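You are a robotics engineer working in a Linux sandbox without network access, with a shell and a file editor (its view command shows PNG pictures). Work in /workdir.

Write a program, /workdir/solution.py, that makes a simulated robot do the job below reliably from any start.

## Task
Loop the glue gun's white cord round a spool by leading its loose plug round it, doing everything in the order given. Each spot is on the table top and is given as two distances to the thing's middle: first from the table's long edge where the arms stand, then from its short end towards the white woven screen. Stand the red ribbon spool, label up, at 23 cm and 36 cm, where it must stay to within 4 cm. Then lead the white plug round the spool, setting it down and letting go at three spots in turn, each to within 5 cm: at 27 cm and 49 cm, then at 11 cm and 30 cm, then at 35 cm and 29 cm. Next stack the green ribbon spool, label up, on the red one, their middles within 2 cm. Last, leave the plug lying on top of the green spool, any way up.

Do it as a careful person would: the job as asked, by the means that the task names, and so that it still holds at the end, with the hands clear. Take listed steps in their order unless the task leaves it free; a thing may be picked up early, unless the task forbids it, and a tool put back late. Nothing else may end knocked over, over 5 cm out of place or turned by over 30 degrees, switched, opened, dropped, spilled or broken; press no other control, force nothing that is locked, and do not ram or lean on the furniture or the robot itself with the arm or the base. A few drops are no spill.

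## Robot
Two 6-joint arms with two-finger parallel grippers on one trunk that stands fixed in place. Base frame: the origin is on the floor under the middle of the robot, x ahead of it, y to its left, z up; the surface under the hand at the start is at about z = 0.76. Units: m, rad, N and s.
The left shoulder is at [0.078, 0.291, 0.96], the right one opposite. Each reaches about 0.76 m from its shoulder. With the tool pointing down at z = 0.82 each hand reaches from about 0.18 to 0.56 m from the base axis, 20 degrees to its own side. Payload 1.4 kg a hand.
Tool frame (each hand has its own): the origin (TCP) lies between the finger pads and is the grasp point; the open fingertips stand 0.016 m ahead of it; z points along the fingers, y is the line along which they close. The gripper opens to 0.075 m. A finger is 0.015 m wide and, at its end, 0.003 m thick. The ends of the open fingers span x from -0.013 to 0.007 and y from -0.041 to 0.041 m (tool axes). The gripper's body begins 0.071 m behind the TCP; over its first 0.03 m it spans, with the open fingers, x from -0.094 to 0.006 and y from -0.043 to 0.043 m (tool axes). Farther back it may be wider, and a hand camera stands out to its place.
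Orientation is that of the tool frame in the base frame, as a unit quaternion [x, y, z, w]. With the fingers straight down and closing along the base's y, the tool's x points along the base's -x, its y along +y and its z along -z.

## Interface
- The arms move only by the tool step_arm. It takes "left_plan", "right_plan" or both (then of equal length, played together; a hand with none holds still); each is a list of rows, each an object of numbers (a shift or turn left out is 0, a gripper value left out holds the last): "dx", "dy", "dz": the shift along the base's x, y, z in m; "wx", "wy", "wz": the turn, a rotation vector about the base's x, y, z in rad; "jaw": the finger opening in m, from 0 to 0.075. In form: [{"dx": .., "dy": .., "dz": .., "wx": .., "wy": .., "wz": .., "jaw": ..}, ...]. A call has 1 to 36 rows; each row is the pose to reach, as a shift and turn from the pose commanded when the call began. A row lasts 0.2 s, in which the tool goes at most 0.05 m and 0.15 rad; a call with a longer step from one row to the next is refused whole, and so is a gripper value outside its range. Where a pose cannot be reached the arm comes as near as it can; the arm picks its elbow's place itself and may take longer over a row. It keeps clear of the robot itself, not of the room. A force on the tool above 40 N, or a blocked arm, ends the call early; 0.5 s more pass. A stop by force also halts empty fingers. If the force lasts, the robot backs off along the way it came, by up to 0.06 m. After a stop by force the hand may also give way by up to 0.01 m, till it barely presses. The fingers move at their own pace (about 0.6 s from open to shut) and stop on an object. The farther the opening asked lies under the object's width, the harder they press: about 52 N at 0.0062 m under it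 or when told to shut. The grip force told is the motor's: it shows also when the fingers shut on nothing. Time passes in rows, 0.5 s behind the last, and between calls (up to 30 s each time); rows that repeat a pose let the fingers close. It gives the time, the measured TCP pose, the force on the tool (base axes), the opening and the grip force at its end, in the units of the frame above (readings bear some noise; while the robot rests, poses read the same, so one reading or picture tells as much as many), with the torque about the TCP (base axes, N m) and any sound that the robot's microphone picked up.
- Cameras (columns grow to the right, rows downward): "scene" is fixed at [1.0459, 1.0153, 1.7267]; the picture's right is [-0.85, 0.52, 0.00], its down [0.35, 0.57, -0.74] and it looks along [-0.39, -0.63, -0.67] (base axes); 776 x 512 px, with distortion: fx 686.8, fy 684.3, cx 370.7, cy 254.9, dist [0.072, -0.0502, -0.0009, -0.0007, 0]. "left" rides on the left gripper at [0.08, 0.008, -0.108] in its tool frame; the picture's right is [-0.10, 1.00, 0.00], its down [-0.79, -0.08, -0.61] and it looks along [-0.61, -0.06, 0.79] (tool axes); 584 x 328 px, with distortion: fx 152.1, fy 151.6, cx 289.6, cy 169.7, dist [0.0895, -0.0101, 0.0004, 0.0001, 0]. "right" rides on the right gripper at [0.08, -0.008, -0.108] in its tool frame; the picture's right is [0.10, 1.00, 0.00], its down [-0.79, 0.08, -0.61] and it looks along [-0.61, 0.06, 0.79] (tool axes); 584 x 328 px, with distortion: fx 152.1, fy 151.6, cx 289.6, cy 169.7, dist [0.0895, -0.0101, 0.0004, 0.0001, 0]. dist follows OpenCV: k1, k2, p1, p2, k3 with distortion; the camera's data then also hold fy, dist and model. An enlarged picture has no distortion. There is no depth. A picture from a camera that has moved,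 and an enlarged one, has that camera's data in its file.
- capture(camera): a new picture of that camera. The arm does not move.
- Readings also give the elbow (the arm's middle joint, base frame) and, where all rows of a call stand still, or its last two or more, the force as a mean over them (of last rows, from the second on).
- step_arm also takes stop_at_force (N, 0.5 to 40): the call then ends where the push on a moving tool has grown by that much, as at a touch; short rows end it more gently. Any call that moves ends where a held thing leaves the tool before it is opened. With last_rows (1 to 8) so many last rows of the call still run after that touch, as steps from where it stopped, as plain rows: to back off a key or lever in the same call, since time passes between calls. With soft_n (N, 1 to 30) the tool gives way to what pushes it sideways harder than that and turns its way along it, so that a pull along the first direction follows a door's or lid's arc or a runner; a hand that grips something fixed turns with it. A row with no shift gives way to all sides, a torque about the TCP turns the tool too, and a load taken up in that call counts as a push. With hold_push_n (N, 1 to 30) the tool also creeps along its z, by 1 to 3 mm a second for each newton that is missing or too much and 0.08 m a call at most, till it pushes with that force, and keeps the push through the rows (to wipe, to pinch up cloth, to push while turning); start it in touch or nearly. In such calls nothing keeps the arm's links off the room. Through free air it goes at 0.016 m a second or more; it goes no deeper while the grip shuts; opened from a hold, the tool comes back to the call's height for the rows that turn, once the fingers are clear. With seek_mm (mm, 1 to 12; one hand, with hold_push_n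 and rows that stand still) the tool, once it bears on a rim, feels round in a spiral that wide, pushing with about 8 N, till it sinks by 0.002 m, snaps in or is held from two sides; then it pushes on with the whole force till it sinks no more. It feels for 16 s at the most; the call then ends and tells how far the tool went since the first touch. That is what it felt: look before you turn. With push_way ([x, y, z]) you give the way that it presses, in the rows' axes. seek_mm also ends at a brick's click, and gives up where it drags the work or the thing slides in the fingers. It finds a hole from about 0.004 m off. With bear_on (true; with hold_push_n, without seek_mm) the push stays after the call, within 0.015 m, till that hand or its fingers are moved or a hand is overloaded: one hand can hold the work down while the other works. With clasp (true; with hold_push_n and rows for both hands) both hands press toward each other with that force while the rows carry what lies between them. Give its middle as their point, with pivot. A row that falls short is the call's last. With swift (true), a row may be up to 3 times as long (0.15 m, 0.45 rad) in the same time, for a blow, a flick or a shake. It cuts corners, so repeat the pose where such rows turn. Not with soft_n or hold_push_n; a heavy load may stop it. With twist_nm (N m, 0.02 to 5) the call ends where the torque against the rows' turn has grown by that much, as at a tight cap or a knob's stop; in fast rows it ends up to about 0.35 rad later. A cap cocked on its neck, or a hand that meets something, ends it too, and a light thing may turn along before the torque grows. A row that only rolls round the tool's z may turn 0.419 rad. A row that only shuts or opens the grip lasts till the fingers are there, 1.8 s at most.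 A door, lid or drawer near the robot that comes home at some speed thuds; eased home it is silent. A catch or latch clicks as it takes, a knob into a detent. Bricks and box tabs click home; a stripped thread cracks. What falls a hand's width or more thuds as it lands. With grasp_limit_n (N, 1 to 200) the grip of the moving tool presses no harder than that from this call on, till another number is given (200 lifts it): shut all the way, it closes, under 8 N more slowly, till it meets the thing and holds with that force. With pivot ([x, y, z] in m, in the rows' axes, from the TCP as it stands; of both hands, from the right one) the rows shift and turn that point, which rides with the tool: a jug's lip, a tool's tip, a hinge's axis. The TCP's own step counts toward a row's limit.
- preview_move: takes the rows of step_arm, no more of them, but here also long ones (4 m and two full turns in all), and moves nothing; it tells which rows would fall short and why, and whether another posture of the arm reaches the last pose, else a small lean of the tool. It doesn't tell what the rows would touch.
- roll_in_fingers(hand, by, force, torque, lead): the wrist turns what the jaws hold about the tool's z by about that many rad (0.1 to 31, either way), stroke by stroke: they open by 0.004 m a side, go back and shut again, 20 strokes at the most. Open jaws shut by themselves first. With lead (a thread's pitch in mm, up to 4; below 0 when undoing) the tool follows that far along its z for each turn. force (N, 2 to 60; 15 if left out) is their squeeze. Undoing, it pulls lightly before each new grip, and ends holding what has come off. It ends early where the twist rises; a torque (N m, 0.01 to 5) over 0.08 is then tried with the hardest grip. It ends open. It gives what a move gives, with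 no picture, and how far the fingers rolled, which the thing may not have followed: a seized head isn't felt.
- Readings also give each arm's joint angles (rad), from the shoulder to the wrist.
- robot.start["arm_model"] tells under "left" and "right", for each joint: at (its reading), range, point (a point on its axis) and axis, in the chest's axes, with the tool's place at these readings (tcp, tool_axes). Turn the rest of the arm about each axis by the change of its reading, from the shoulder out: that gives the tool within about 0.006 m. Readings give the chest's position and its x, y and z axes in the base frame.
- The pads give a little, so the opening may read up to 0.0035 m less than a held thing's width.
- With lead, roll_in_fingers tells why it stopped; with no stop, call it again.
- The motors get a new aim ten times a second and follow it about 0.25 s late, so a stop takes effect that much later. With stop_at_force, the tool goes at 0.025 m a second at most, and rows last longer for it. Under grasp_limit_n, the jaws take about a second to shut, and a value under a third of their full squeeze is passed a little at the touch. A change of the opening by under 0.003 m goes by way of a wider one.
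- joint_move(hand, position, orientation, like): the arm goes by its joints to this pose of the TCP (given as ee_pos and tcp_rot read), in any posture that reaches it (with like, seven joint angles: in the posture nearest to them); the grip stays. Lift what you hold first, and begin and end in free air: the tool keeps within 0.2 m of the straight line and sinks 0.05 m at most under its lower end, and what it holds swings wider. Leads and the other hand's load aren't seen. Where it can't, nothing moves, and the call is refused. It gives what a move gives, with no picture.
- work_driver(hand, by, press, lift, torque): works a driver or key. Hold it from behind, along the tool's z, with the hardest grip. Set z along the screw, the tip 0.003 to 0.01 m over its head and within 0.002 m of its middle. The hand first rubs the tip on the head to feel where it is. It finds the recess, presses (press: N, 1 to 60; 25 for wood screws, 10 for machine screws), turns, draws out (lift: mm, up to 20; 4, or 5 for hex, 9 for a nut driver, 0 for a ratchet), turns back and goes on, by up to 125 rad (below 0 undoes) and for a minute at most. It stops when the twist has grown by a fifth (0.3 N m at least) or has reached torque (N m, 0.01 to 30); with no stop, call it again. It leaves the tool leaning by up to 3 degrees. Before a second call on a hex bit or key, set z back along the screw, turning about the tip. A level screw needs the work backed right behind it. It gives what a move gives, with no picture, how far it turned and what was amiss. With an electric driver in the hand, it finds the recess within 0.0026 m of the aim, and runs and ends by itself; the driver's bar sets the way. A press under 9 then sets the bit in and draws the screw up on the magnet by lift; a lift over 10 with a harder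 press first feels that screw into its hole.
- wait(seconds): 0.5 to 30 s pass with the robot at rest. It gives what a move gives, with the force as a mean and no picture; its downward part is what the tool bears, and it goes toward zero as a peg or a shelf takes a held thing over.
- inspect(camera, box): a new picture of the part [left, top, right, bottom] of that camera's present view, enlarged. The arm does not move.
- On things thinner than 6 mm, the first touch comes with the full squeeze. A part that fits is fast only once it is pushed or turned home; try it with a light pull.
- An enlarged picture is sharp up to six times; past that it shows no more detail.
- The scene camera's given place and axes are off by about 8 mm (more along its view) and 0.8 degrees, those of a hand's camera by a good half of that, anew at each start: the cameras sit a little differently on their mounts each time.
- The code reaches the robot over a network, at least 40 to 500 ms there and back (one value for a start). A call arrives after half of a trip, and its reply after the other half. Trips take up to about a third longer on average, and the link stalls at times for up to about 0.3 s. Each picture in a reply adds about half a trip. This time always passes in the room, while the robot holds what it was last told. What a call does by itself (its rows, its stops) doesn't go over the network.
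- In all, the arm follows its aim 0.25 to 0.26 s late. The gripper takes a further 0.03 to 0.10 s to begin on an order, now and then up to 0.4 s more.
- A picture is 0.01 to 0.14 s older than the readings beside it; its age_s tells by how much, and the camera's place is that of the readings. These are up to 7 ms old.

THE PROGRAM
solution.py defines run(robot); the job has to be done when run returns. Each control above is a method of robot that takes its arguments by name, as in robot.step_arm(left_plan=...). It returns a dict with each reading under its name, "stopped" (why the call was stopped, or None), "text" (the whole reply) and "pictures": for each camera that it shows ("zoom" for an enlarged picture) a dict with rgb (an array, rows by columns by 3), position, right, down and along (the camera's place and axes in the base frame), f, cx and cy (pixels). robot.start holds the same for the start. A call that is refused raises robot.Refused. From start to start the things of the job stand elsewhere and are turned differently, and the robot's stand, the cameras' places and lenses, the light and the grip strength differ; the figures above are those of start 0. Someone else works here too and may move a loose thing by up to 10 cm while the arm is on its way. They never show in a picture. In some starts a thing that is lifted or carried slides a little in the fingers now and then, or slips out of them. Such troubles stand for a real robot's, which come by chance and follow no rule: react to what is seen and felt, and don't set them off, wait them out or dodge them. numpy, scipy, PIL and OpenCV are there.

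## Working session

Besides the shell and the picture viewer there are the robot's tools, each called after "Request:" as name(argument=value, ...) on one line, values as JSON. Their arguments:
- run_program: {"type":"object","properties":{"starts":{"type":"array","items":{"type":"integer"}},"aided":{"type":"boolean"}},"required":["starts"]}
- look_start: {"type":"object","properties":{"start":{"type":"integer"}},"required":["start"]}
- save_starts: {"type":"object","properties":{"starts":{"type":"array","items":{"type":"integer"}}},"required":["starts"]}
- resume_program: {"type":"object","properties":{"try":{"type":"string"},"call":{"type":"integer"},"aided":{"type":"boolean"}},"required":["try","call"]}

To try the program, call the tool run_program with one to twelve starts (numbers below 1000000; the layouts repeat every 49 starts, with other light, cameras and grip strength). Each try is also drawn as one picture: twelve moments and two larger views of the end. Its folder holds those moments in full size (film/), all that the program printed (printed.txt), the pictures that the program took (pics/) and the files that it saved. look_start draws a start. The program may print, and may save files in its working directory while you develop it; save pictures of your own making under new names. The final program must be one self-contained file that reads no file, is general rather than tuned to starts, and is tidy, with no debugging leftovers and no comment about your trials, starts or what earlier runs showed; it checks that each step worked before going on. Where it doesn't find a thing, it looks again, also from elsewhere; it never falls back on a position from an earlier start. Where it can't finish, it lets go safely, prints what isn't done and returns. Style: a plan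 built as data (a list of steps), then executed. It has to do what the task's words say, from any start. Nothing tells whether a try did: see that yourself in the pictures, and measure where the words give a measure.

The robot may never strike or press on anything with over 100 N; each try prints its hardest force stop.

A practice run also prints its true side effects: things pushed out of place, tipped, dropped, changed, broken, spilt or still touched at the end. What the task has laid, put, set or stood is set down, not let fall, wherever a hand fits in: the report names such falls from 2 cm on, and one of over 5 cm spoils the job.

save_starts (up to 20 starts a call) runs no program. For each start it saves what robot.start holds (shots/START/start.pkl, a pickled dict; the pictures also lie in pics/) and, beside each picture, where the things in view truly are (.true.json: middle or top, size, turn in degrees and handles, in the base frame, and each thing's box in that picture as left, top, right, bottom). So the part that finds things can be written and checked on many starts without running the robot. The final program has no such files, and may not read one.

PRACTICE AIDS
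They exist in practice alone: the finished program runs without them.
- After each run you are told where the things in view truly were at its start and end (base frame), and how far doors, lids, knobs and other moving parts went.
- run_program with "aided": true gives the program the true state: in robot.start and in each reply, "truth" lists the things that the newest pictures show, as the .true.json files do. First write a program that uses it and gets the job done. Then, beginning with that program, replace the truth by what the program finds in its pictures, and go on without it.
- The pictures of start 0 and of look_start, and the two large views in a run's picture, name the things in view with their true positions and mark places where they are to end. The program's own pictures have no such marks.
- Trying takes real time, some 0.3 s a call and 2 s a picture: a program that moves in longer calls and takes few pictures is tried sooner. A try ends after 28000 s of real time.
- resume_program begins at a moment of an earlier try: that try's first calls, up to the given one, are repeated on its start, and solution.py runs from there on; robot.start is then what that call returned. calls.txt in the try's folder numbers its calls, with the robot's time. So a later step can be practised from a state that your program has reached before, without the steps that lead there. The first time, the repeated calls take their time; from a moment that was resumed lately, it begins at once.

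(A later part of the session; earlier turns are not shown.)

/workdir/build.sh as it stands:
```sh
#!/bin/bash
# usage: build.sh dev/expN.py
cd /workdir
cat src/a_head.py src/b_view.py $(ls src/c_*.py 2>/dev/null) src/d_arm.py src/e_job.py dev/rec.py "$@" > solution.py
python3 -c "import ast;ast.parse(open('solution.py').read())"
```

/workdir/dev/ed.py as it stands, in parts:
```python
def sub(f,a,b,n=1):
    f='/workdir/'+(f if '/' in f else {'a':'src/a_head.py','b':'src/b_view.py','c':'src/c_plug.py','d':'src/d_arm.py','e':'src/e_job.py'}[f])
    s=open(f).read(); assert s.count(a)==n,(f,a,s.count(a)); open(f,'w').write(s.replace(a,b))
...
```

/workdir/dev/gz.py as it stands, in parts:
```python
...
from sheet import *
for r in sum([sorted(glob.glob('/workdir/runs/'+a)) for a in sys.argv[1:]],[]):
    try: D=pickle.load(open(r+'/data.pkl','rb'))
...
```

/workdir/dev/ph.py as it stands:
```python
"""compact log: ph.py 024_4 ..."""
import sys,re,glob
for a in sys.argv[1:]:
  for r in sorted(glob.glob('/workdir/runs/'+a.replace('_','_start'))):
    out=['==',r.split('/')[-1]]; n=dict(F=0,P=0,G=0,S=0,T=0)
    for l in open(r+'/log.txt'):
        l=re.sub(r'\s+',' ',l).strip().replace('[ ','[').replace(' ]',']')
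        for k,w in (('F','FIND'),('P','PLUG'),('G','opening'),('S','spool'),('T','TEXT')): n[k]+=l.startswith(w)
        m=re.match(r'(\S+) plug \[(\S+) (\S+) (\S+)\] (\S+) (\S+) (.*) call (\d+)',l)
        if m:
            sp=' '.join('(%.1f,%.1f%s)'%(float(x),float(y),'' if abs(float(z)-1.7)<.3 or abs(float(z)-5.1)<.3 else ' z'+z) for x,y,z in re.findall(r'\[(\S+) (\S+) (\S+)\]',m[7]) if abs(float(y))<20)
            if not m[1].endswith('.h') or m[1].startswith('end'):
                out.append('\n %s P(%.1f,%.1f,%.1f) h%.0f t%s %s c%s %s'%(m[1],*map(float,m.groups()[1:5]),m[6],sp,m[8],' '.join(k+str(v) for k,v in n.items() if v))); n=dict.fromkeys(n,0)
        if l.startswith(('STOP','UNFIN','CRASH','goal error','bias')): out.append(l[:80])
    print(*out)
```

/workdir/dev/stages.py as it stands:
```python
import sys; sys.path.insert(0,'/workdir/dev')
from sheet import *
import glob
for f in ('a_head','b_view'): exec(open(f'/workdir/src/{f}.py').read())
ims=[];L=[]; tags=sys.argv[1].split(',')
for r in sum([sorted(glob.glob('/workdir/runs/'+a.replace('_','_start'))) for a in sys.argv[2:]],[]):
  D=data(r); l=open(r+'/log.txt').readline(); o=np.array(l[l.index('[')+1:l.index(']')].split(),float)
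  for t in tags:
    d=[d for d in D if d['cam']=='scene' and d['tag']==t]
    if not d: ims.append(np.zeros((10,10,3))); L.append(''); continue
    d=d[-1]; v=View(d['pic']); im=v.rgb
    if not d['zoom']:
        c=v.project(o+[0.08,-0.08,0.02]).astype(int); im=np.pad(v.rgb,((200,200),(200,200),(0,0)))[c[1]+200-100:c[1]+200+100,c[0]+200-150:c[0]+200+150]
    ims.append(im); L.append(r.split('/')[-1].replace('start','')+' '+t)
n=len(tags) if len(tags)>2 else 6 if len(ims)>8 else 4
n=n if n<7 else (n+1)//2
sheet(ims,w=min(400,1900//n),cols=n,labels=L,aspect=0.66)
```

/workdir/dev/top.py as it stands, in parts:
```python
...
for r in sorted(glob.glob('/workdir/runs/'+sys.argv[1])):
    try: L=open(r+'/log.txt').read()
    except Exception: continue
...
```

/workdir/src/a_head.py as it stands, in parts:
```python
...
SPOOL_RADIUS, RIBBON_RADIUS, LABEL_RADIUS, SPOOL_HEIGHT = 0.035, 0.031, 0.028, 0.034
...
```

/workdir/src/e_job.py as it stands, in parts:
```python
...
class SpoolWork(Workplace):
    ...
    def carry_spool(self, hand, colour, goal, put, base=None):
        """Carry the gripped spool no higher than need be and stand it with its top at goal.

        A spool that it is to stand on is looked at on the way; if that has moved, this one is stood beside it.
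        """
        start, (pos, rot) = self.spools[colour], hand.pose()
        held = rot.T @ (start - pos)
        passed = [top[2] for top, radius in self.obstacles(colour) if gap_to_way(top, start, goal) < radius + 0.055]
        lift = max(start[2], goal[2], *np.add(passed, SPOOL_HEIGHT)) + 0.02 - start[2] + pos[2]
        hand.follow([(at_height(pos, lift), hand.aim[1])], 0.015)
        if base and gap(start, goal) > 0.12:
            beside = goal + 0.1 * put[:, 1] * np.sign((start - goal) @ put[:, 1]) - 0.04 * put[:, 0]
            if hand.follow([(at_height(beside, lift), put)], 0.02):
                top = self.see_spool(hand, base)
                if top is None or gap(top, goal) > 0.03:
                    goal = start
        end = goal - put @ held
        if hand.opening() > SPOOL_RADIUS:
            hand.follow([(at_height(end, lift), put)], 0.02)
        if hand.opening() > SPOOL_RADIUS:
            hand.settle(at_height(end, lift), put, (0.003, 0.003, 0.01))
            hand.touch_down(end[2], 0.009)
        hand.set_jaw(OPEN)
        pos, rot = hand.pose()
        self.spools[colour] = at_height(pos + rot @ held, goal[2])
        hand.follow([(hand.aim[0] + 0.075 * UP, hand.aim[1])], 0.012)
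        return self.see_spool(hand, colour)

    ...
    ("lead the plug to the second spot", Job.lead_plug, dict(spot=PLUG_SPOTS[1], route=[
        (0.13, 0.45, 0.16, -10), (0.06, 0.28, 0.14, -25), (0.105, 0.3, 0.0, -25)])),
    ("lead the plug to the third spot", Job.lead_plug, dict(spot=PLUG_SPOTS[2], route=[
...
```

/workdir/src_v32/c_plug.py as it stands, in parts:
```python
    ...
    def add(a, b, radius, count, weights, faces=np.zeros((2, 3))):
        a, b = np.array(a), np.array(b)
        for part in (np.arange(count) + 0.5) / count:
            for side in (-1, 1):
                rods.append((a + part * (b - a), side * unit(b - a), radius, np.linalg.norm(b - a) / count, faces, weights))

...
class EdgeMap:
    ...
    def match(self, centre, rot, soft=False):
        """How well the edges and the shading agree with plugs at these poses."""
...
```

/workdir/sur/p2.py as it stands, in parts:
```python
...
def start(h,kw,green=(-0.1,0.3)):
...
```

```bash
cd /workdir/dev; python3 stages.py s1,s2.h,s2,s3 033_12345 033_7777 032_297 032_300 033_997; python3 ph.py '033_*' | grep -E "==| s2| s3| red"
```

```text
== 033_start1025 goal error [-1.3 -0.1 0.] bias [-0.0003 -0.0088 0.] [0.0003 0.0088 0.] 
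 red P(18.0,-15.2,2.0) h67 t0 (-1.0,-0.9) c115 F1 P1 G3 S14 
 s2 P(-13.1,5.7,2.0) h47 t10 (-1.0,-0.9) c211 F1 P1 G1 
 s3 P(11.8,6.5,2.1) h33 t27 (-1.0,-0.9) c263 F2 P2 G1 
== 033_start1027 goal error [-0.1 1.1 0.] bias [0. 0.0025 0.] [-0. -0.0025 0.] 
 red P(11.1,-14.5,2.0) h-59 t2 (-0.3,1.3) c129 F1 P1 G3 S19 
 s2 P(-12.0,8.2,2.0) h-74 t14 (-0.4,1.4) c232 F1 P1 G1 
 s3 P(13.1,7.6,1.9) h-95 t54 (-0.4,1.4) c278 F1 P1 G1 
== 033_start12345 goal error [-0.3 -0.6 0.] bias [-0.0016 0.0079 0.] [0.0016 -0.0079 0.] 
 red P(10.9,-9.5,2.0) h-82 t0 (-0.2,-1.3) c106 F1 P1 G3 S13 
 s2 P(-13.0,5.4,1.7) h-108 t36 (2.9,-2.2) c210 F1 P1 G1 
 s3 P(12.9,7.4,1.7) h-120 t36 (2.9,-2.2) c264 F2 P2 G1 UNFINISHED the green spool would not stand in its place 
== 033_start23456 goal error [0. -0.3 0.] bias [-0.0026 -0.0081 0.] [0.0026 0.0081 0.] 
 red P(14.4,-10.8,2.0) h109 t1 (-0.1,-1.4) c120 F1 P1 G3 S17 
 s2 P(-12.1,5.9,2.0) h97 t3 (-0.1,-1.4) c222 F1 P1 G1 
 s3 P(13.0,5.9,2.0) h109 t0 (-0.1,-1.4) c270 F1 P1 G1 
== 033_start34567 goal error [0.2 0.4 0.] bias [0.002 -0.0109 0.] [-0.002 0.0109 0.] 
 red P(21.5,-10.7,2.0) h-162 t9 (0.5,-0.2) c115 F2 P2 G3 S17 T1 
 s2 P(-9.9,6.2,2.0) h-176 t1 (0.5,-0.2) c210 F1 P1 G1 
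 s3 P(12.2,7.8,2.0) h166 t4 (-0.5,-1.5) c261 F2 P2 G1 
== 033_start45678 goal error [0.4 -0.5 0.] bias [-0.0049 0.0035 0.] [0.0049 -0.0035 0.] 
 red P(23.4,-14.2,2.0) h12 t0 (1.2,-1.1) c113 F1 P1 G3 S17 T1 
 s2 P(-10.6,3.6,1.8) h89 t90 (1.2,-1.1) c210 F1 P1 G1 
 s3 P(11.1,8.5,1.5) h62 t90 (1.2,-1.1) c261 F2 P2 G1 
== 033_start5000 goal error [-0.4 -0.1 0.] bias [0.0003 -0.0013 0.] [-0.0003 0.0013 0.] 
 red P(22.8,-9.9,2.0) h63 t0 (-0.5,-0.0) c107 F1 P1 G3 S15 
 s2 P(-13.1,6.4,1.9) h40 t21 (-0.5,-0.0) c206 F1 P1 G1 
 s3 P(13.3,6.7,2.0) h34 t32 (-0.5,-0.0) c260 F2 P2 G1 
== 033_start67890 goal error [-0.3 -0.6 0.] bias [0.0026 0.0003 0.] [-0.0026 -0.0003 0.] 
 red P(22.0,-11.4,1.9) h-130 t30 (-0.2,-0.4) c116 F1 P1 G3 S15 
 s2 P(-12.7,6.5,2.1) h-149 t46 (-0.2,-0.4) c229 F1 P1 G1 T1 
 s3 P(13.2,6.7,2.1) h-154 t40 (-0.2,-0.4) c284 F2 P2 G1 
== 033_start7777 goal error [-0.5 0.3 0.] bias [0.0031 -0.0135 0.] [-0.0031 0.0135 0.] 
 red P(22.4,-11.0,2.0) h-19 t0 (-0.2,0.5) c105 F2 P2 G3 S15 
 s2 P(-11.8,5.3,1.8) h-30 t28 (3.4,1.1) c210 F2 P2 G1 
 s3 P(13.0,6.3,1.9) h-35 t20 (3.4,1.1) c255 F1 P1 G1 
== 033_start78901 goal error [-0.4 0.5 0.] bias [-0.0038 0.009 0.] [0.0038 -0.009 0.] 
 red P(13.1,-10.7,2.0) h95 t1 (0.2,-0.4) c106 F1 P1 G3 S13 
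 s2 P(-13.2,4.4,2.1) h62 t4 (0.2,-0.4) c252 F1 P1 G1 
 s3 P(12.0,8.3,2.0) h41 t4 (-0.8,0.7) c307 F2 P2 G1 
== 033_start89012 goal error [0. 0.6 0.] bias [0.0035 -0.0063 0.] [-0.0035 0.0063 0.] 
 red P(18.3,-10.3,2.0) h-104 t1 (0.2,0.7) c111 F1 P1 G3 S15 
 s2 P(-12.3,6.7,2.0) h-124 t9 (0.2,0.7) c209 F1 P1 G1 
 s3 P(13.7,7.6,2.0) h-131 t11 (0.2,0.7) c264 F2 P2 G1 STOP step_arm stopped in row 8 (left hand): the held thing left the tool; the co 
== 033_start997 goal error [-0.8 0. 0.] bias [-0.0061 0.0077 0.] [0.0061 -0.0077 0.] 
 red P(24.5,-9.5,2.0) h-20 t3 (-0.9,-0.3) c117 F2 P2 G3 S16 
 s2 P(-14.0,6.4,1.6) h89 t90 (-0.9,-0.3) c261 F1 P1 G1 
 s3 P(10.9,8.7,1.5) h-130 t90 (-0.9,-0.3) c315 F2 P2 G1 
```

View /workdir/dev/a.png

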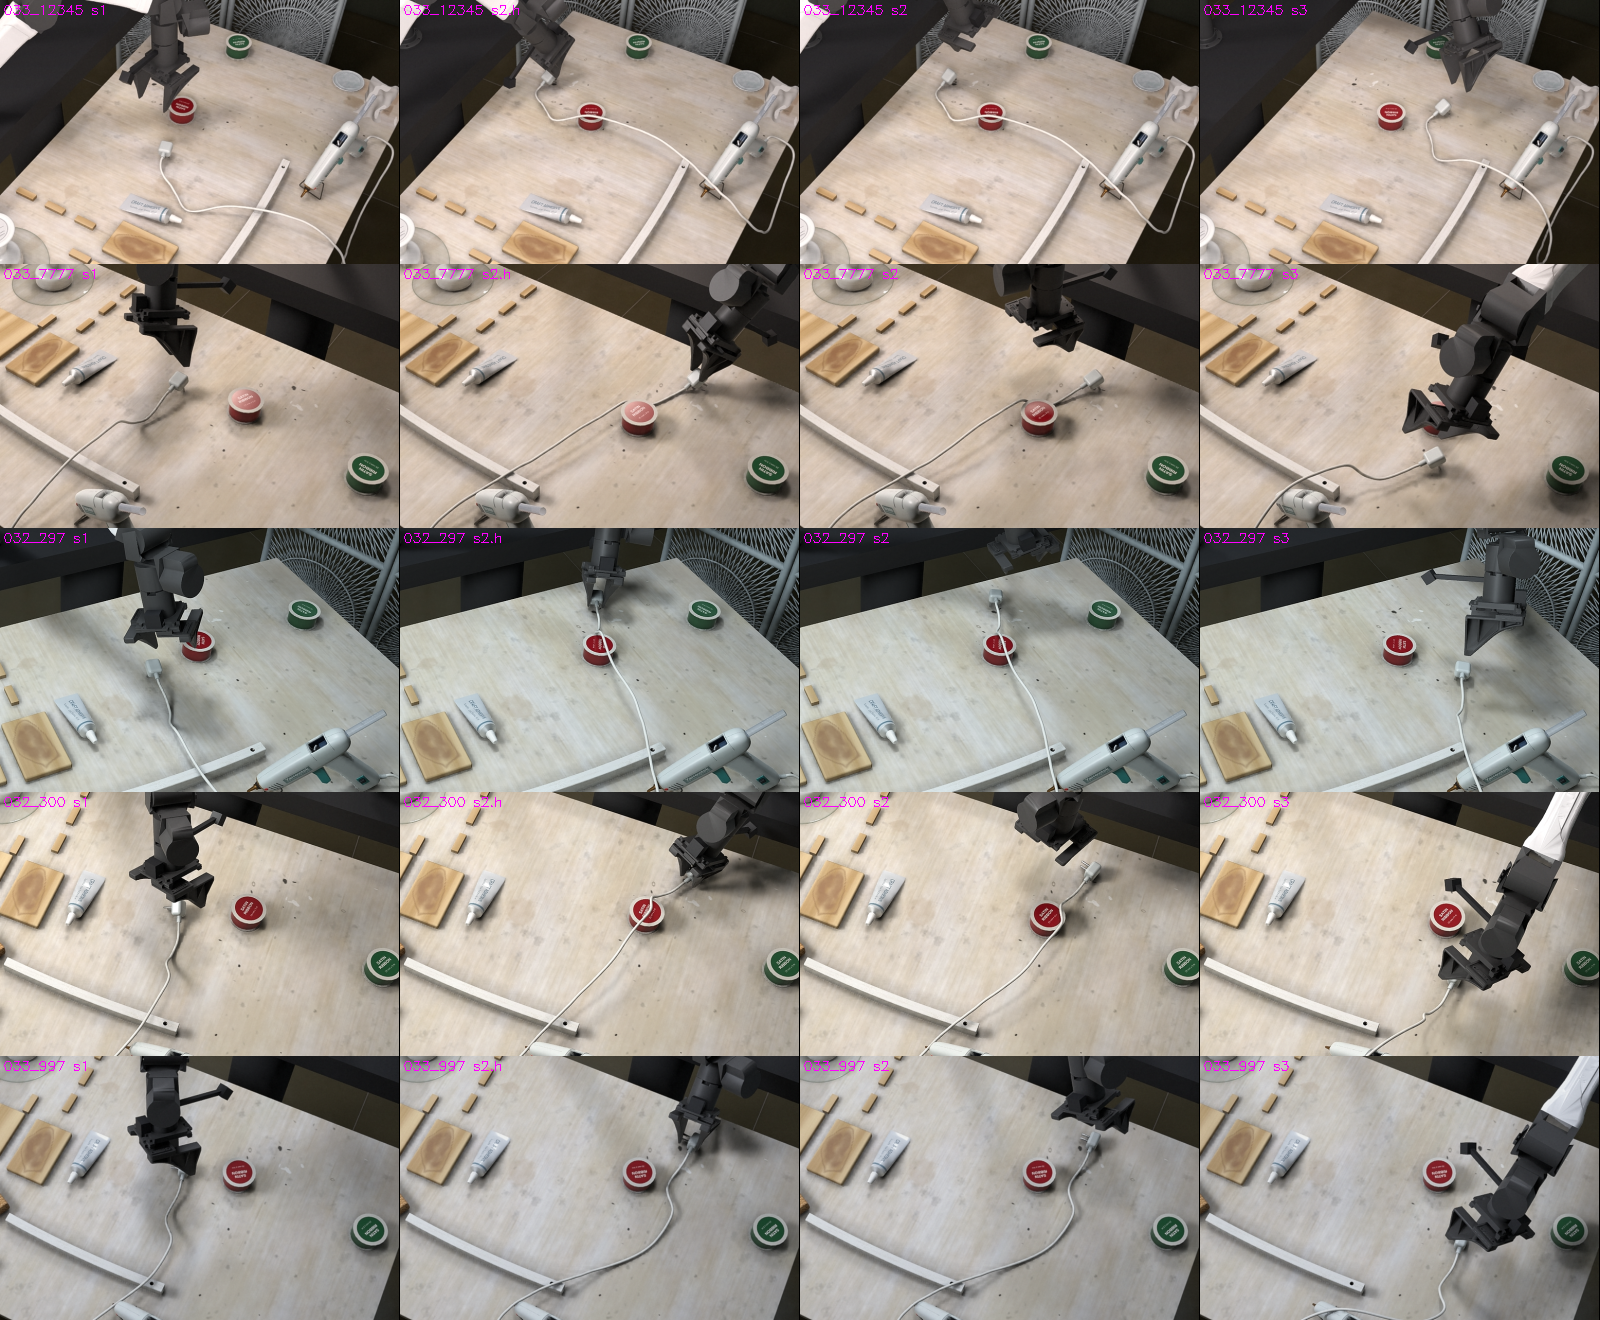

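```bash
cd /workdir/sur; ls -lt | head -30; wc -l *.py
```

```text
total 84
-rw-r--r-- 1 agent agent  649 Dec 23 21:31 q1.py
-rw-r--r-- 1 agent agent 1599 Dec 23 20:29 p9.py
-rw-r--r-- 1 agent agent 1222 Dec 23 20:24 p8.py
-rw-r--r-- 1 agent agent 2161 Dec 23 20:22 p7.py
-rw-r--r-- 1 agent agent 2238 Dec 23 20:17 p6.py
-rw-r--r-- 1 agent agent  468 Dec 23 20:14 p5.py
-rw-r--r-- 1 agent agent 1501 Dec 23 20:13 p4.py
-rw-r--r-- 1 agent agent 8486 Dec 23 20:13 model.py
-rw-r--r-- 1 agent agent 2032 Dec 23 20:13 fit3.log
-rw-r--r-- 1 agent agent 2743 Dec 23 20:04 fit3.py
-rw-r--r-- 1 agent agent 1340 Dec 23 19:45 p3.py
-rw-r--r-- 1 agent agent  313 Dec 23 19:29 t.py
-rw-r--r-- 1 agent agent 1989 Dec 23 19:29 p2.py
-rw-r--r-- 1 agent agent  887 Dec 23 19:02 fit2.out
-rw-r--r-- 1 agent agent 2044 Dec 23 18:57 pol.py
-rw-r--r-- 1 agent agent 2429 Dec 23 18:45 fit2.py
-rw-r--r-- 1 agent agent 1344 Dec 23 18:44 cmp.py
-rw-r--r-- 1 agent agent  606 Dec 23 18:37 grid.py
-rw-r--r-- 1 agent agent 2173 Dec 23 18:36 fit.py
   17 cmp.py
   26 fit.py
   33 fit2.py
   47 fit3.py
   11 grid.py
   92 model.py
   36 p2.py
   21 p3.py
   21 p4.py
    7 p5.py
   33 p6.py
   27 p7.py
   15 p8.py
   22 p9.py
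   32 pol.py
   10 q1.py
    4 t.py
  454 total
```

```bash
cd /workdir/sur; cat model.py pol.py p9.py q1.py; cat p8.py
```

```text
"""Own rough model of cord, plug and spools. Frame: red spool's goal is the origin, table top z=0."""
import numpy as np, mujoco, cv2
from scipy.spatial.transform import Rotation as R
from scipy.interpolate import CubicSpline
P0=dict(EI=1.9e-3,w=0.03,mp=0.03,ms=0.016,mu=0.35,muc=0.7,mus=0.5,damp=0.15,seg=0.036,pin=0.0095,length=1.12)
def rest_curve(px,py,yaw,deep):
    c=np.radians(yaw+90); d=np.array([np.cos(c),np.sin(c),0]); P=np.array([px,py,0.03])
    e=P+0.03*d; k=e+0.04*d-[0,0,0.004]
    h=abs((np.degrees(c)+180)%360-180)
    ys=k[1]+0.02*d[1]-0.01
    pts=[e,e+0.02*d,k]
    if h>100:
        s=np.sign(d[1]) or 1
        pts+=[[k[0]+0.012,k[1]+s*0.025*min(1,(180-h)/40),0.008]]
        pts+=[[0.5*(k[0]+0.293)+0.02,k[1]+s*0.035*min(1,(180-h)/40),0.004]]
    elif k[0]<0.2: pts+=[[0.5*(k[0]+0.293),0.5*(k[1]+ys)+0.01*d[1],0.008]]
    ye=min(ys-0.04,-0.17)
    if k[0]<0.27: pts+=[[0.293,ys,0.031]]
    pts+=[[0.39,min(0.5*(ys+ye),-0.135),0.018],[0.475,ye,0.004],[0.515,ye+0.01,-0.06],[0.52,ye+0.06,-0.75*deep],[0.52,-0.02,-deep],[0.515,0.105,-0.62*deep],[0.497,0.165,-0.03],[0.46,0.15,0.01],[0.43,0.11,0.016]]
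    pts=np.array(pts,float); t=np.r_[0,np.cumsum(np.linalg.norm(np.diff(pts,axis=0),axis=1))]
    q=CubicSpline(t,pts)(np.linspace(0,t[-1],600)); return P,q
class Sim:
    def __init__(s,px,py,yaw,red=(0,0),green=(-0.1,-0.2),**kw):
        p=s.p={**P0,**kw}
        for dp in np.arange(0.1,0.4,0.005):
            P,q=rest_curve(px,py,yaw,dp)
            if np.linalg.norm(np.diff(q,axis=0),axis=1).sum()>p['length']: break
        L=np.r_[0,np.cumsum(np.linalg.norm(np.diff(q,axis=0),axis=1))]; s.L=L[-1]
        n=int(round(L[-1]/p['seg'])); q=np.stack([np.interp(np.linspace(0,L[-1],n+1),L,q[:,i]) for i in range(3)],1)[::-1]; l=L[-1]/n
        f=lambda v:' '.join('%.6f'%x for x in v); k=p['EI']/l
        x=''
        for i in range(n):
            x+=f'<body name="c{i}" pos="{f(q[i]-(q[i-1] if i else 0))}"><joint type="ball" stiffness="{k}" damping="{k*p["damp"]}" armature="2e-6"/><geom type="capsule" size="0.0025" fromto="0 0 0 {f(q[i+1]-q[i])}" mass="{p["w"]*l}" priority="2" friction="{p["muc"]}" contype="2" conaffinity="1"/>'
        x+=f'''<body name="plug" pos="{f(P-q[n-1])}" euler="0 0 {yaw}"><geom type="box" size="0.014 0.016 0.010" mass="{p['mp']*0.9}"/>
        <geom type="box" size="0.0015 0.0015 0.0095" pos="{p['pin']} 0 -0.0205" mass="{p['mp']*0.05}"/><geom type="box" size="0.0015 0.0015 0.0095" pos="-{p['pin']} 0 -0.0205" mass="{p['mp']*0.05}"/>
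        <geom type="capsule" size="0.004" fromto="0 0.017 0 0 0.028 0" mass="0.0005" contype="2" conaffinity="1"/></body>'''+'</body>'*n
        sp=lambda nm,c:f'''<body name="{nm}" pos="{c[0]} {c[1]} 0.017"><freejoint/><geom type="cylinder" size="0.031 0.015" mass="{p['ms']*0.8}"/><geom type="cylinder" priority="1" friction="{p['mus']}" size="0.035 0.001" pos="0 0 0.016" mass="{p['ms']*0.1}"/><geom type="cylinder" priority="1" friction="{p['mus']}" size="0.035 0.001" pos="0 0 -0.016" mass="{p['ms']*0.1}"/></body>'''
        xml=f'''<mujoco><option timestep="0.004" integrator="implicitfast" cone="elliptic" impratio="10"><flag multiccd="enable"/></option><default><geom friction="{p['mu']} 0.005 0.0001" solref="0.01 1" solimp="0.95 0.99 0.001"/></default><worldbody>
        <geom type="box" size="0.35 0.8 0.015" pos="0.12 -0.44 -0.015"/><geom type="box" size="0.0125 0.18 0.013" pos="0.293 -0.22 0.013"/>
        <geom type="capsule" size="0.002" fromto="0.345 -0.085 0.002 0.375 -0.06 0.05"/><geom type="capsule" size="0.002" fromto="0.395 -0.098 0.002 0.375 -0.06 0.05"/><geom type="capsule" size="0.002" fromto="0.395 -0.098 0.002 0.345 -0.085 0.002"/>
        <geom type="capsule" size="0.012" fromto="0.365 -0.1 0.045 0.395 0.0 0.13"/><geom type="capsule" size="0.013" fromto="0.39 0 0.1 0.42 0.075 0.02"/>
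        {x}{sp('red',red)}{sp('green',green)}<body name="hand" mocap="true"/><body name="hold" mocap="true"/><body name="finger" mocap="true" pos="0 0 1"><geom type="capsule" size="0.006" fromto="0 0 -0.01 0 0 0.1" contype="0" conaffinity="2" priority="3" friction="0.8"/></body></worldbody>
        <equality><weld body1="hand" body2="plug" active="false" solref="0.01 1" solimp="0.999 0.9999 0.001" relpose="0 0 0 1 0 0 0" torquescale="1"/>{"".join(f'<weld name="w{i}" body1="hand" body2="c{i}" active="false" solref="0.01 1" solimp="0.999 0.9999 0.001" relpose="0 0 0 1 0 0 0" torquescale="1"/>' for i in range(n))}<weld name="hold" body1="hold" body2="red" active="false" relpose="0 0 0 1 0 0 0" solref="0.01 1" torquescale="0.1"/></equality></mujoco>'''
        s.m=mujoco.MjModel.from_xml_string(xml); s.d=mujoco.MjData(s.m); s.n=n; s.frames=[]; s.maxred=0; s.red0=np.array(red); s.run(1.5)
    def run(s,t):
        for _ in range(max(1,int(t/0.04))): mujoco.mj_step(s.m,s.d,10)
        s.maxred=max(s.maxred,np.linalg.norm(s.pos('red')[:2]-s.red0))
    def pos(s,n='plug'): return s.d.body(n).xpos.copy()
    def rot(s,n='plug'): return s.d.body(n).xmat.reshape(3,3).copy()
    def state(s):
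        r=s.rot(); return s.pos(),np.degrees(np.arctan2(-r[0,1],r[1,1])),np.degrees(np.arccos(np.clip(r[2,2],-1,1)))
    def cord(s): return np.array([s.pos(f'c{i}') for i in range(s.n)]+[s.pos()])
    def grab(s): s.d.mocap_pos[0]=s.pos(); s.d.mocap_quat[0]=s.d.body('plug').xquat; s.d.eq_active[0]=1
    def hold(s,on): s.d.mocap_pos[1]=s.pos('red'); s.d.mocap_quat[1]=s.d.body('red').xquat; s.d.eq_active[s.n+1]=on; s.run(0.04 if on else 1.5)
    def move(s,pos,turn=0,rotvec=None,v=0.1):
        p0=s.d.mocap_pos[0].copy(); r0=R.from_quat(s.d.mocap_quat[0],scalar_first=True); rv=np.radians([0,0,turn]) if rotvec is None else np.array(rotvec)
        n=int(max(np.linalg.norm(pos-p0)/v,np.linalg.norm(rv)/0.7)/0.04)+1
        for a in np.linspace(0,1,n+1)[1:]:
            s.d.mocap_pos[0]=p0+a*(pos-p0); s.d.mocap_quat[0]=(R.from_rotvec(a*rv)*r0).as_quat(scalar_first=True); s.run(0.04)
    def grabcord(s,x):
        c=s.cord(); i=int(np.argmin(abs(c[:-1,0]-x)+(c[:-1,2]<-0.002))); s.d.mocap_pos[0]=c[i]; s.d.mocap_quat[0]=s.d.body(f'c{i}').xquat; s.d.eq_active[1+i]=1; return (s.n-i)*s.L/s.n+0.03
    def drop(s): s.run(0.5); s.d.eq_active[:s.n+1]=0; s.run(2.0)
    def sweep(s,pts,v=0.1):
        s.d.mocap_pos[2]=[*pts[0],0]
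        for a,b in zip(pts,pts[1:]):
            a,b=np.array(a),np.array(b)
            for t in np.linspace(0,1,int(np.linalg.norm(b-a)/v/0.008)+2): s.d.mocap_pos[2][:2]=a+t*(b-a); mujoco.mj_step(s.m,s.d,2)
        s.run(0.2)
    def unsweep(s):
        for z in np.linspace(0,0.12,15): s.d.mocap_pos[2][2]=z; s.run(0.04)
        s.d.mocap_pos[2]=[0,0,1]; s.run(0.5)
    def height(s):
        pts=np.array([[x*0.014,y*0.016,z*0.01] for x in(-1,1) for y in(-1,1) for z in(-1,1)]+[[x*0.011,y*0.0015,-0.03] for x in(-1,1) for y in(-1,1)]+[[0,0.03,0]])
        return -(pts@s.rot().T)[:,2].min()
    def release(s,level=0.0):
        s.move(np.r_[s.d.mocap_pos[0][:2],level+s.height()+0.0003]); s.run(1.0); s.d.eq_active[0]=0; s.run(2.5)
    def put(s,n,pos):
        a=s.m.jnt_qposadr[s.m.body(n).jntadr[0]]; s.d.qpos[a:a+7]=[*pos,1,0,0,0]; s.run(1.0)
    def winding(s):
        c=s.cord()[:,:2]-s.pos('red')[:2]; c=c[np.linalg.norm(c,axis=1)>0.036]; a=np.unwrap(np.arctan2(c[:,1],c[:,0])); return np.degrees(a[-1]-a[0])
    def snap(s,tag=''):
        im=np.full((200,230,3),255,np.uint8); T=lambda p:(int(80+p[0]*280),int(75-p[1]*280))
        cv2.rectangle(im,T((-0.23,0.36)),T((0.47,-0.4)),(200,200,200),1); cv2.rectangle(im,T((0.28,-0.04)),T((0.305,-0.4)),(150,150,150),1); cv2.line(im,T((0.37,-0.09)),T((0.42,0.1)),(150,150,150),3)
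        for g in((0.04,-0.13),(-0.12,0.06),(0.12,0.07),): cv2.circle(im,T(g),14,(225,225,225),1)
        cv2.circle(im,T((0,0)),1,(0,0,0),-1); cv2.circle(im,T(s.pos('red')),10,(0,0,220),1); cv2.circle(im,T(s.pos('green')),10,(0,160,0),1)
        c=s.cord()
        for a,b in zip(c,c[1:]):
            z=(a[2]+b[2])/2; cv2.line(im,T(a),T(b),(180,180,180) if z<-0.003 else (0,0,0) if z<0.006 else (255,80,0) if z<0.034 else (200,0,255),2)
        r=s.rot(); P=s.pos(); cv2.circle(im,T(P),4,(0,120,255),-1); cv2.line(im,T(P),T(P-0.04*r[:,2]),(0,0,0),1)
        cv2.putText(im,f'{tag} t{s.state()[2]:.0f} z{P[2]*1000:.0f}',(2,12),0,0.42,(0,0,0),1); s.frames.append(im)
def save(rows,out='/workdir/dev/a.png',scale=1.0):
    n=max(map(len,rows)); im=np.vstack([np.hstack(r+[r[0]*0]*(n-len(r))) for r in rows]); cv2.imwrite(out,cv2.resize(im,None,fx=scale,fy=scale,interpolation=cv2.INTER_AREA))
import os; os.environ['OMP_NUM_THREADS']='1'
from model import *
import sys
from multiprocessing import Pool
S1,S2,S3=np.array([0.04,-0.13]),np.array([-0.12,0.06]),np.array([0.12,0.07])
def pol(a,r): return r*np.array([np.cos(np.radians(a)),np.sin(np.radians(a))])
def lead(s,pts,turns,dz=0.008,level=0.0):
    s.grab(); t0=0; z=s.height()
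    for p,t in zip(pts,turns):
        s.move(np.r_[p[:2],z+(p[2] if len(p)>2 else dz)],t-t0,v=0.12); t0=t
    y=s.state()[1]; s.release(level); return (s.state()[1]-y+180)%360-180
def err(s,g): return round(np.linalg.norm(s.pos()[:2]-g)*100,1)
def ontop(s):
    d=s.pos()-s.pos('green'); return bool(np.linalg.norm(d[:2])<0.033 and 0.02<d[2]<0.055 and s.pos('green')[2]>0.045 and np.linalg.norm((s.pos('green')-s.pos('red'))[:2])<0.02)
def basic(a):
    h,kw,o=a
    s=Sim(0.19,-0.11,h+270,**kw); L=[h]
    def nudge(g):
        for i in range(2):
            if err(s,g)>3: lead(s,[g],[0]); L.append(f'n{err(s,g)}')
    lead(s,[np.r_[s.pos()[:2],0.03],np.r_[S1+[-0.03,-0.01],0.06],S1],[0,0,0]); L.append(err(s,S1)); nudge(S1)
    s.hold(1); r=lead(s,o['p2']+[S2],o['t2']); L+=['|',err(s,S2),f'r{r:.0f}']; nudge(S2); s.hold(0); L.append(f'red{s.maxred*100:.1f}'); s.snap(f'h{h}')
    s.hold(1); r=lead(s,o['p3']+[S3],o['t3']); L+=['|',err(s,S3),f'r{r:.0f}']; nudge(S3); s.hold(0); L+=[f'red{s.maxred*100:.1f}',f'w{s.winding():.0f}']; s.snap()
    s.put('green',s.pos('red')+[0,0,0.0345]); g=s.pos('green')[:2]
    r=lead(s,[np.r_[s.pos()[:2],0.085],np.r_[g,0.085]],o['t4'],level=0.068); L+=['|',ontop(s),f'r{r:.0f}',f'red{s.maxred*100:.1f}',f'w{s.winding():.0f}']; s.snap()
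    return L,s.frames
H=[-165,-110,-55,0,50,95,150]
def test(f,kw,o,H=H,scale=0.78):
    with Pool(2) as p: r=p.map(f,[(h,kw,o) for h in H],1)
    for L,_ in r: print(*L)
    save([list(x) for x in zip(*[fr for _,fr in r])],scale=scale)
O=dict(p2=[pol(-110,.115),pol(-140,.115),pol(-165,.15),pol(-188,.17)],t2=[0,0,-5,-15,-45],p3=[pol(-240,.17),pol(-265,.24),pol(-285,.24),pol(-310,.19)],t3=[-30,-55,-85,-120,-155],t4=[-10,-60])
from p7 import *
_run=Sim.run
def run2(s,t):
    _run(s,t)
    if hasattr(s,'ymin'):
        c=s.d.xpos[1:s.n+1]; k=(c[:,2]<0.025)&(c[:,0]<0.22)
        if k.any(): s.ymin=min(s.ymin,c[k,1].min())
Sim.run=run2
V={'a':"[(-0.05,-0.15,0.08,0,0),(-0.2,-0.3,0.25,0,0),(-0.28,-0.5,0.33,0,0),(-0.2,-0.3,0.25,-20,0),(-0.2,-0.1,0.12,-60,0),(-0.2,0.1,0.02,-110,0,1),(-0.13,0.06,0.01,-100,0)]",
'b':"[(-0.05,-0.15,0.08,0,0),(-0.2,-0.3,0.15,0,0),(-0.3,-0.55,0.2,0,0),(-0.2,-0.35,0.15,-20,0),(-0.2,-0.1,0.05,-60,0),(-0.2,0.1,0.01,-110,0,1),(-0.13,0.06,0.01,-100,0)]",
'c':"[(-0.05,-0.15,0.08,0,0),(-0.18,-0.33,0.2,0,0),(-0.18,-0.35,0.35,0,0),(-0.2,-0.3,0.1,-40,0),(-0.2,-0.1,0.03,-80,0),(-0.2,0.1,0.01,-120,0,1),(-0.13,0.06,0.01,-100,0)]",
'd':"[(-0.05,-0.15,0.08,0,0),(-0.2,-0.3,0.15,0,0),(-0.3,-0.55,0.2,0,0),(-0.2,-0.35,0.15,0,0),(-0.2,-0.1,0.05,-20,0),(-0.2,0.1,0.01,-40,0,1),(-0.13,0.06,0.01,-40,0)]"}
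def job(a):
    h,k,v=a; s=start(h,KW[k],(0.1,0.33)); s.ymin=0; s.frames=[]
    r=carry(s,eval(V[v])); L=[f'{v} {h:4d} {k}',err(s,S2),f'r{r:.0f} t{s.state()[2]:.0f} red{s.maxred*100:.1f} L{Lfree(s):.2f} y{s.ymin:.2f} |']
    r=carry(s,[(-0.12,0.12,0.01,-30,0),(0,0.15,0.01,-70,0),(0.09,0.1,0.01,-80,0),(0.093,0.09,0.01,-50,0)]); s.snap(f'{v} h{h}')
    return L+[err(s,S3),f'r{r:.0f} t{s.state()[2]:.0f} red{s.maxred*100:.1f} y{s.ymin:.2f}'],s.frames[-1:]
if __name__=='__main__':
    H=(-110,-55,-20,20,95)
    with Pool(2) as p: r=p.map(job,[(h,k,v) for v in V for k in(0,) for h in H],1)
    for L,_ in r: print(*L)
    save([sum([fr for _,fr in r[i:i+10]],[]) for i in range(0,len(r),10)],scale=0.85)
from p7 import *
def job(a):
    h,k=a; s=start(h,KW[k],(0.01,0.28)); s.frames=[]; s.snap(f'k{k} h{h}')
    carry(s,[(0.02,-0.14,0.07,0,0),(-0.05,-0.15,0.08,10,0),(-0.14,-0.33,0.22,16,0),(-0.166,-0.54,0.3,21,0,1),(-0.15,-0.3,0.23,7,0,1),(-0.196,-0.1,0.115,-28,0,1),(-0.18,0.08,0.04,-62,0,1),(-0.13,0.064,0.01,-57,0)]); s.snap(f'L{Lfree(s):.2f}')
    carry(s,[(-0.15,0.08,0.13,0,0),(0,0.15,0.15,-30,0,1),(0.126,0.09,0.13,-65,0),(0.142,0.064,0.01,-76,0)]); s.snap(f'L{Lfree(s):.2f}')
    return s.frames
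if __name__=='__main__':
    t=time.time()
    with Pool(2) as p: r=p.map(job,[(12,0),(12,1),(12,2),(-110,0)],1)
    save(r); print(time.time()-t)
from p7 import *
def job(a):
    h,k=a; s=start(h,KW[k],(0.1,0.33)); s.put('green',s.pos('red')+[0,0,0.0345]); q=s.d.qpos.copy(); out=[f'{h:4d} {k} t{s.state()[2]:.0f}']; s.frames=[]
    for over in((-0.04,0),(-0.18,0.05)):
        s.d.qpos[:]=q; s.d.qvel[:]=0; s.d.eq_active[:]=0; s.run(0.1)
        g=s.pos('green')[:2]; r0=R.from_matrix(s.rot()); s.grab(); rz=lambda t:R.from_euler('z',t,degrees=True)*r0
        goto(s,[*s.pos()[:2],0.18],rz(0)); goto(s,[*(g+over),0.2],rz(-20)); goto(s,[*g,0.15],rz(-20)); goto(s,[*g,0.105],rz(-20))
        f=relax(s); r=R.from_matrix(s.rot()); d=r*r0.inv(); up=d.apply([0,0,1]); sw=R.align_vectors([up],[[0,0,1]])[0]; tw=np.degrees((sw.inv()*d).as_rotvec()[2])
        s.release(0.068); s.snap(f'h{h}')
        out.append(f"f{(f/s.p['mp']/9.8).round(2)} turn{tw:.0f} lean{np.degrees(np.arccos(up[2])):.0f}@{np.degrees(np.arctan2(up[1],up[0])):.0f} "+('Y' if ontop(s) else 'g' if s.pos('green')[2]<0.045 else '.'))
    return out,s.frames
if __name__=='__main__':
    with Pool(2) as p: r=p.map(job,[(h,k) for k in(0,1) for h in(-165,-140,-110,-80,-55,-20,20,60,100,150)],1)
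    for L,_ in r: print(*L,sep=' | ')
    save([list(x) for x in zip(*[fr for _,fr in r[:10]])],scale=0.85)
```

```bash
cd /workdir; cat > dev/push.py <<'E'
"""red push and plug miss for each stage: push.py 033_* ..."""
import sys,re,glob,numpy as np
G=dict(s1=(4,-13),s2=(-12,6),s3=(12,7))
for a in sys.argv[1:]:
  for r in sorted(glob.glob('/workdir/runs/'+a.replace('_','_start'))):
    try: L=open(r+'/log.txt').read().split('\n')
    except: continue
    out=[r.split('/')[-1].replace('start','').ljust(10),'L%2d'%(int(r.split('start')[1])%49)]; last=None; n={}
    for l in L:
        l=re.sub(r'\s+',' ',l).strip().replace('[ ','[').replace(' ]',']')
        m=re.match(r'(\S+) plug \[(\S+) (\S+) (\S+)\] (\S+) (\S+) (.*) call (\d+)',l)
        if not m: continue
        tag=m[1]
        if tag.endswith('.h'): n[tag[:-2]]=n.get(tag[:-2],0)+1; continue
        sp=np.array([[float(v) for v in x] for x in re.findall(r'\[(\S+) (\S+) (\S+)\]',m[7])])
        if not len(sp): out.append(tag+'?'); continue
        red=min(sp,key=lambda s:np.hypot(*s[:2])+s[2]); P=np.array([float(m[2]),float(m[3])])
        if tag=='red': out.append('h%4.0f red%.1f'%(float(m[5]),np.hypot(*red[:2])))
        elif tag in G: out.append('|%s x%d m%.1f t%2s %s'%(tag,n.get(tag,0),np.hypot(*(P-G[tag])),m[6],('R(%.1f,%.1f)'%tuple(red[:2]-last[:2]) if np.hypot(*(red-last)[:2])>0.3 else '').ljust(12)))
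        elif tag=='end':
            g=max(sp,key=lambda s:s[2]); out.append('|end x%d red%.1f st%.1f top%.1f z%s'%(n.get(tag,0),np.hypot(*red[:2]),np.hypot(*(g-red)[:2]),np.hypot(*(P-g[:2])),m[4]))
        last=red
    print(*out)
E
python3 dev/push.py '029_*' '032_*' '033_*'
```

```text
029_1      L 1 h 157 red1.1 |s1 x1 m1.3 t 5              |s2 x1 m1.0 t 4              |s3 x1 m1.2 t 4              |end x1 red1.1 st0.3 top0.7 z8.6
029_115    L17 h -20 red0.9 |s1 x2 m1.7 t90              |s2 x1 m3.0 t90              |s3 x1 m1.5 t90              |end x1 red0.9 st0.8 top1.6 z8.5
029_5      L 5 h-164 red0.3 |s1 x1 m2.7 t20              |s2 x1 m1.1 t17              |s3 x1 m1.3 t 2              |end x1 red0.3 st0.1 top0.3 z8.6
029_59     L10 h  12 red1.3 |s1 x1 m3.9 t65              |s2 x2 m1.7 t90              |s3 x2 m0.6 t71              |end x1 red1.6 st0.3 top0.7 z8.9
029_65     L16 h-103 red0.9 |s1 x1 m1.3 t19              |s2 x1 m1.3 t29              |s3 x1 m0.9 t28              |end x1 red0.7 st0.2 top0.1 z8.6
029_66     L17 h -20 red1.1 |s1 x2 m1.6 t90              |s2 x1 m2.3 t90              |s3 x1 m1.7 t90              |end x1 red1.1 st0.1 top0.6 z8.4
029_7      L 7 h  80 red1.1 |s1 x1 m1.6 t15              |s2 x1 m1.7 t13              |s3 x2 m3.1 t19              |end x1 red1.1 st0.4 top0.7 z8.3
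029_72     L23 h -33 red1.1 |s1 x1 m2.4 t11              |s2 x1 m1.2 t 5 R(0.8,-0.6)  |s3 x2 m2.0 t 1              |end x1 red1.8 st0.2 top0.4 z8.7
029_76     L27 h-113 red0.9 |s1 x1 m2.3 t17              |s2 x1 m1.2 t15              |s3 x1 m1.0 t17              |end x1 red0.9 st0.2 top1.4 z8.7
029_82     L33 h 114 red1.1 |s1 x1 m0.8 t 0              |s2 x1 m0.8 t 0              |s3 x2 m1.9 t 3              |end x1 red1.2 st0.2 top0.3 z8.6
032_297    L 3 h -19 red1.1 |s1 x1 m0.6 t 9              |s2 x1 m1.6 t 8 R(1.2,-0.4)  |s3 x1 m0.6 t 3              |end x1 red0.8 st0.3 top0.2 z8.5
032_300    L 6 h  18 red0.6 |s1 x1 m0.6 t61              |s2 x1 m2.2 t90 R(1.6,0.3)   |s3 x2 m1.9 t76              |end x1 red1.5 st0.6 top0.8 z8.9
032_302    L 8 h  75 red1.2 |s1 x1 m1.3 t 3              |s2 x1 m2.1 t 1              |s3 x2 m1.2 t14              |end x1 red1.2 st0.3 top0.7 z8.3
032_314    L20 h -48 red1.3 |s1 x1 m3.2 t18              |s2 x1 m0.7 t16              |s3 x1 m0.8 t 7              |end x1 red1.3 st0.5 top0.3 z8.4
032_323    L29 h -61 red1.6 |s1 x1 m1.7 t17              |s2 x1 m1.3 t15              |s3 x1 m2.0 t57 R(0.2,0.3)   |end x1 red1.6 st0.1 top0.7 z8.4
032_325    L31 h -19 red0.1 |s1 x2 m1.4 t16              |s2 x1 m1.9 t 4              |s3 x3 m3.2 t 3              |end x1 red1.1 st0.2 top0.9 z8.6
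032_328    L34 h 109 red1.5 |s1 x1 m3.6 t 3              |s2 x1 m0.6 t 3              |s3 x1 m1.3 t 0              |end x1 red1.5 st0.4 top0.1 z8.5
032_330    L36 h  73 red1.7 |s1 x1 m1.8 t 8              |s2 x1 m1.6 t 6              |s3 x1 m1.9 t28              |end x5 red1.8 st0.4 top0.8 z8.6
032_332    L38 h-171 red1.1 |s1 x1 m1.0 t26              |s2 x1 m1.9 t21              |s3 x1 m1.9 t 4              |end x1 red1.1 st0.4 top1.1 z8.6
032_334    L40 h  62 red1.0 |s1 x1 m0.9 t24              |s2 x1 m2.2 t20              |s3 x1 m1.2 t38              |end x1 red1.0 st0.4 top1.3 z8.6
032_336    L42 h -98 red1.2 |s1 x1 m2.1 t 1 R(-0.5,0.5)  |s2 x1 m0.6 t31              |s3 x1 m1.6 t38              |end x1 red0.8 st0.4 top0.9 z8.6
032_338    L44 h-147 red1.1 |s1 x1 m1.0 t 2              |s2 x1 m2.1 t10              |s3 x1 m2.6 t 6              |end x1 red1.1 st0.4 top0.9 z8.5
033_1025   L45 h  67 red1.3 |s1 x1 m1.4 t11              |s2 x1 m1.1 t10              |s3 x1 m0.5 t27              |end x1 red1.5 st0.2 top2.4 z8.2
033_1027   L47 h -59 red1.3 |s1 x1 m1.6 t16              |s2 x1 m2.2 t14              |s3 x1 m1.3 t54              |end x1 red1.5 st0.2 top2.2 z8.6
033_12345  L46 h -82 red1.3 |s1 x1 m2.8 t 3              |s2 x1 m1.2 t36 R(3.1,-0.9)  |s3 x1 m1.0 t36              |end x0 red0.6 st0.0 top14.9 z1.7
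033_23456  L34 h 109 red1.4 |s1 x1 m3.1 t 3              |s2 x1 m0.1 t 3              |s3 x1 m1.5 t 0              |end x1 red1.4 st0.4 top1.1 z8.3
033_34567  L22 h-162 red0.5 |s1 x1 m1.3 t 1              |s2 x1 m2.1 t 1              |s3 x1 m0.8 t 4 R(-1.0,-1.3) |end x1 red0.3 st0.2 top0.9 z8.6
033_45678  L10 h  12 red1.6 |s1 x1 m4.1 t65              |s2 x1 m2.8 t90              |s3 x1 m1.7 t90              |end x2 red1.7 st0.4 top1.1 z8.7
033_5000   L 2 h  63 red0.5 |s1 x1 m0.3 t22              |s2 x1 m1.2 t21              |s3 x1 m1.3 t32              |end x2 red0.5 st0.5 top0.9 z8.4
033_67890  L25 h-130 red0.4 |s1 x1 m1.6 t45              |s2 x1 m0.9 t46              |s3 x1 m1.2 t40              |end x1 red0.5 st0.3 top1.8 z8.8
033_7777   L35 h -19 red0.5 |s1 x1 m1.4 t13              |s2 x1 m0.7 t28 R(3.6,0.6)   |s3 x1 m1.2 t20              |end x1 red0.5 st0.4 top1.2 z8.2
033_78901  L11 h  95 red0.4 |s1 x2 m1.6 t 0              |s2 x1 m2.0 t 4              |s3 x1 m1.3 t 4 R(-1.0,1.1)  |end x1 red1.0 st0.4 top1.4 z8.2
033_89012  L28 h-104 red0.7 |s1 x1 m0.9 t10              |s2 x1 m0.8 t 9              |s3 x1 m1.8 t11              |end x1 red0.7 st0.5 top0.9 z8.4
033_997    L17 h -20 red0.9 |s1 x2 m1.5 t90              |s2 x1 m2.0 t90              |s3 x1 m2.0 t90              |end x1 red0.9 st0.5 top0.6 z8.4
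```

```bash
cd /workdir; cp -r src src_v33; cd dev; cat ed.py; python3 - <<'E'
from ed import *
sub('e',"lift = max(start[2], goal[2], *np.add(passed, SPOOL_HEIGHT)) + 0.02 - start[2] + pos[2]",
 "lift = max(start[2], goal[2], *np.add(passed, SPOOL_HEIGHT)) + (0.036 if passed else 0.02) - start[2] + pos[2]")
sub('e',"(0.13, 0.45, 0.16, -10), (0.06, 0.28, 0.14, -25), (0.105, 0.3, 0.0, -25)])),",
 "(0.13, 0.45, 0.16, -10), (0.06, 0.28, 0.14, -25), (0.1, 0.295, 0.11, -25), (0.103, 0.3, 0.0, -25)])),")
E
cd ..; ./build.sh dev/x.py
```

```text
def sub(f,a,b,n=1):
    f='/workdir/'+(f if '/' in f else {'a':'src/a_head.py','b':'src/b_view.py','c':'src/c_plug.py','d':'src/d_arm.py','e':'src/e_job.py'}[f])
    s=open(f).read(); assert s.count(a)==n,(f,a,s.count(a)); open(f,'w').write(s.replace(a,b))
def between(f,a,b,new):
    f='/workdir/'+(f if '/' in f else {'a':'src/a_head.py','b':'src/b_view.py','c':'src/c_plug.py','d':'src/d_arm.py','e':'src/e_job.py'}[f])
    s=open(f).read(); assert s.count(a)==1,(a,s.count(a)); i=s.index(a); k=s.index(b,i+1); open(f,'w').write(s[:i]+new+s[k:])
```

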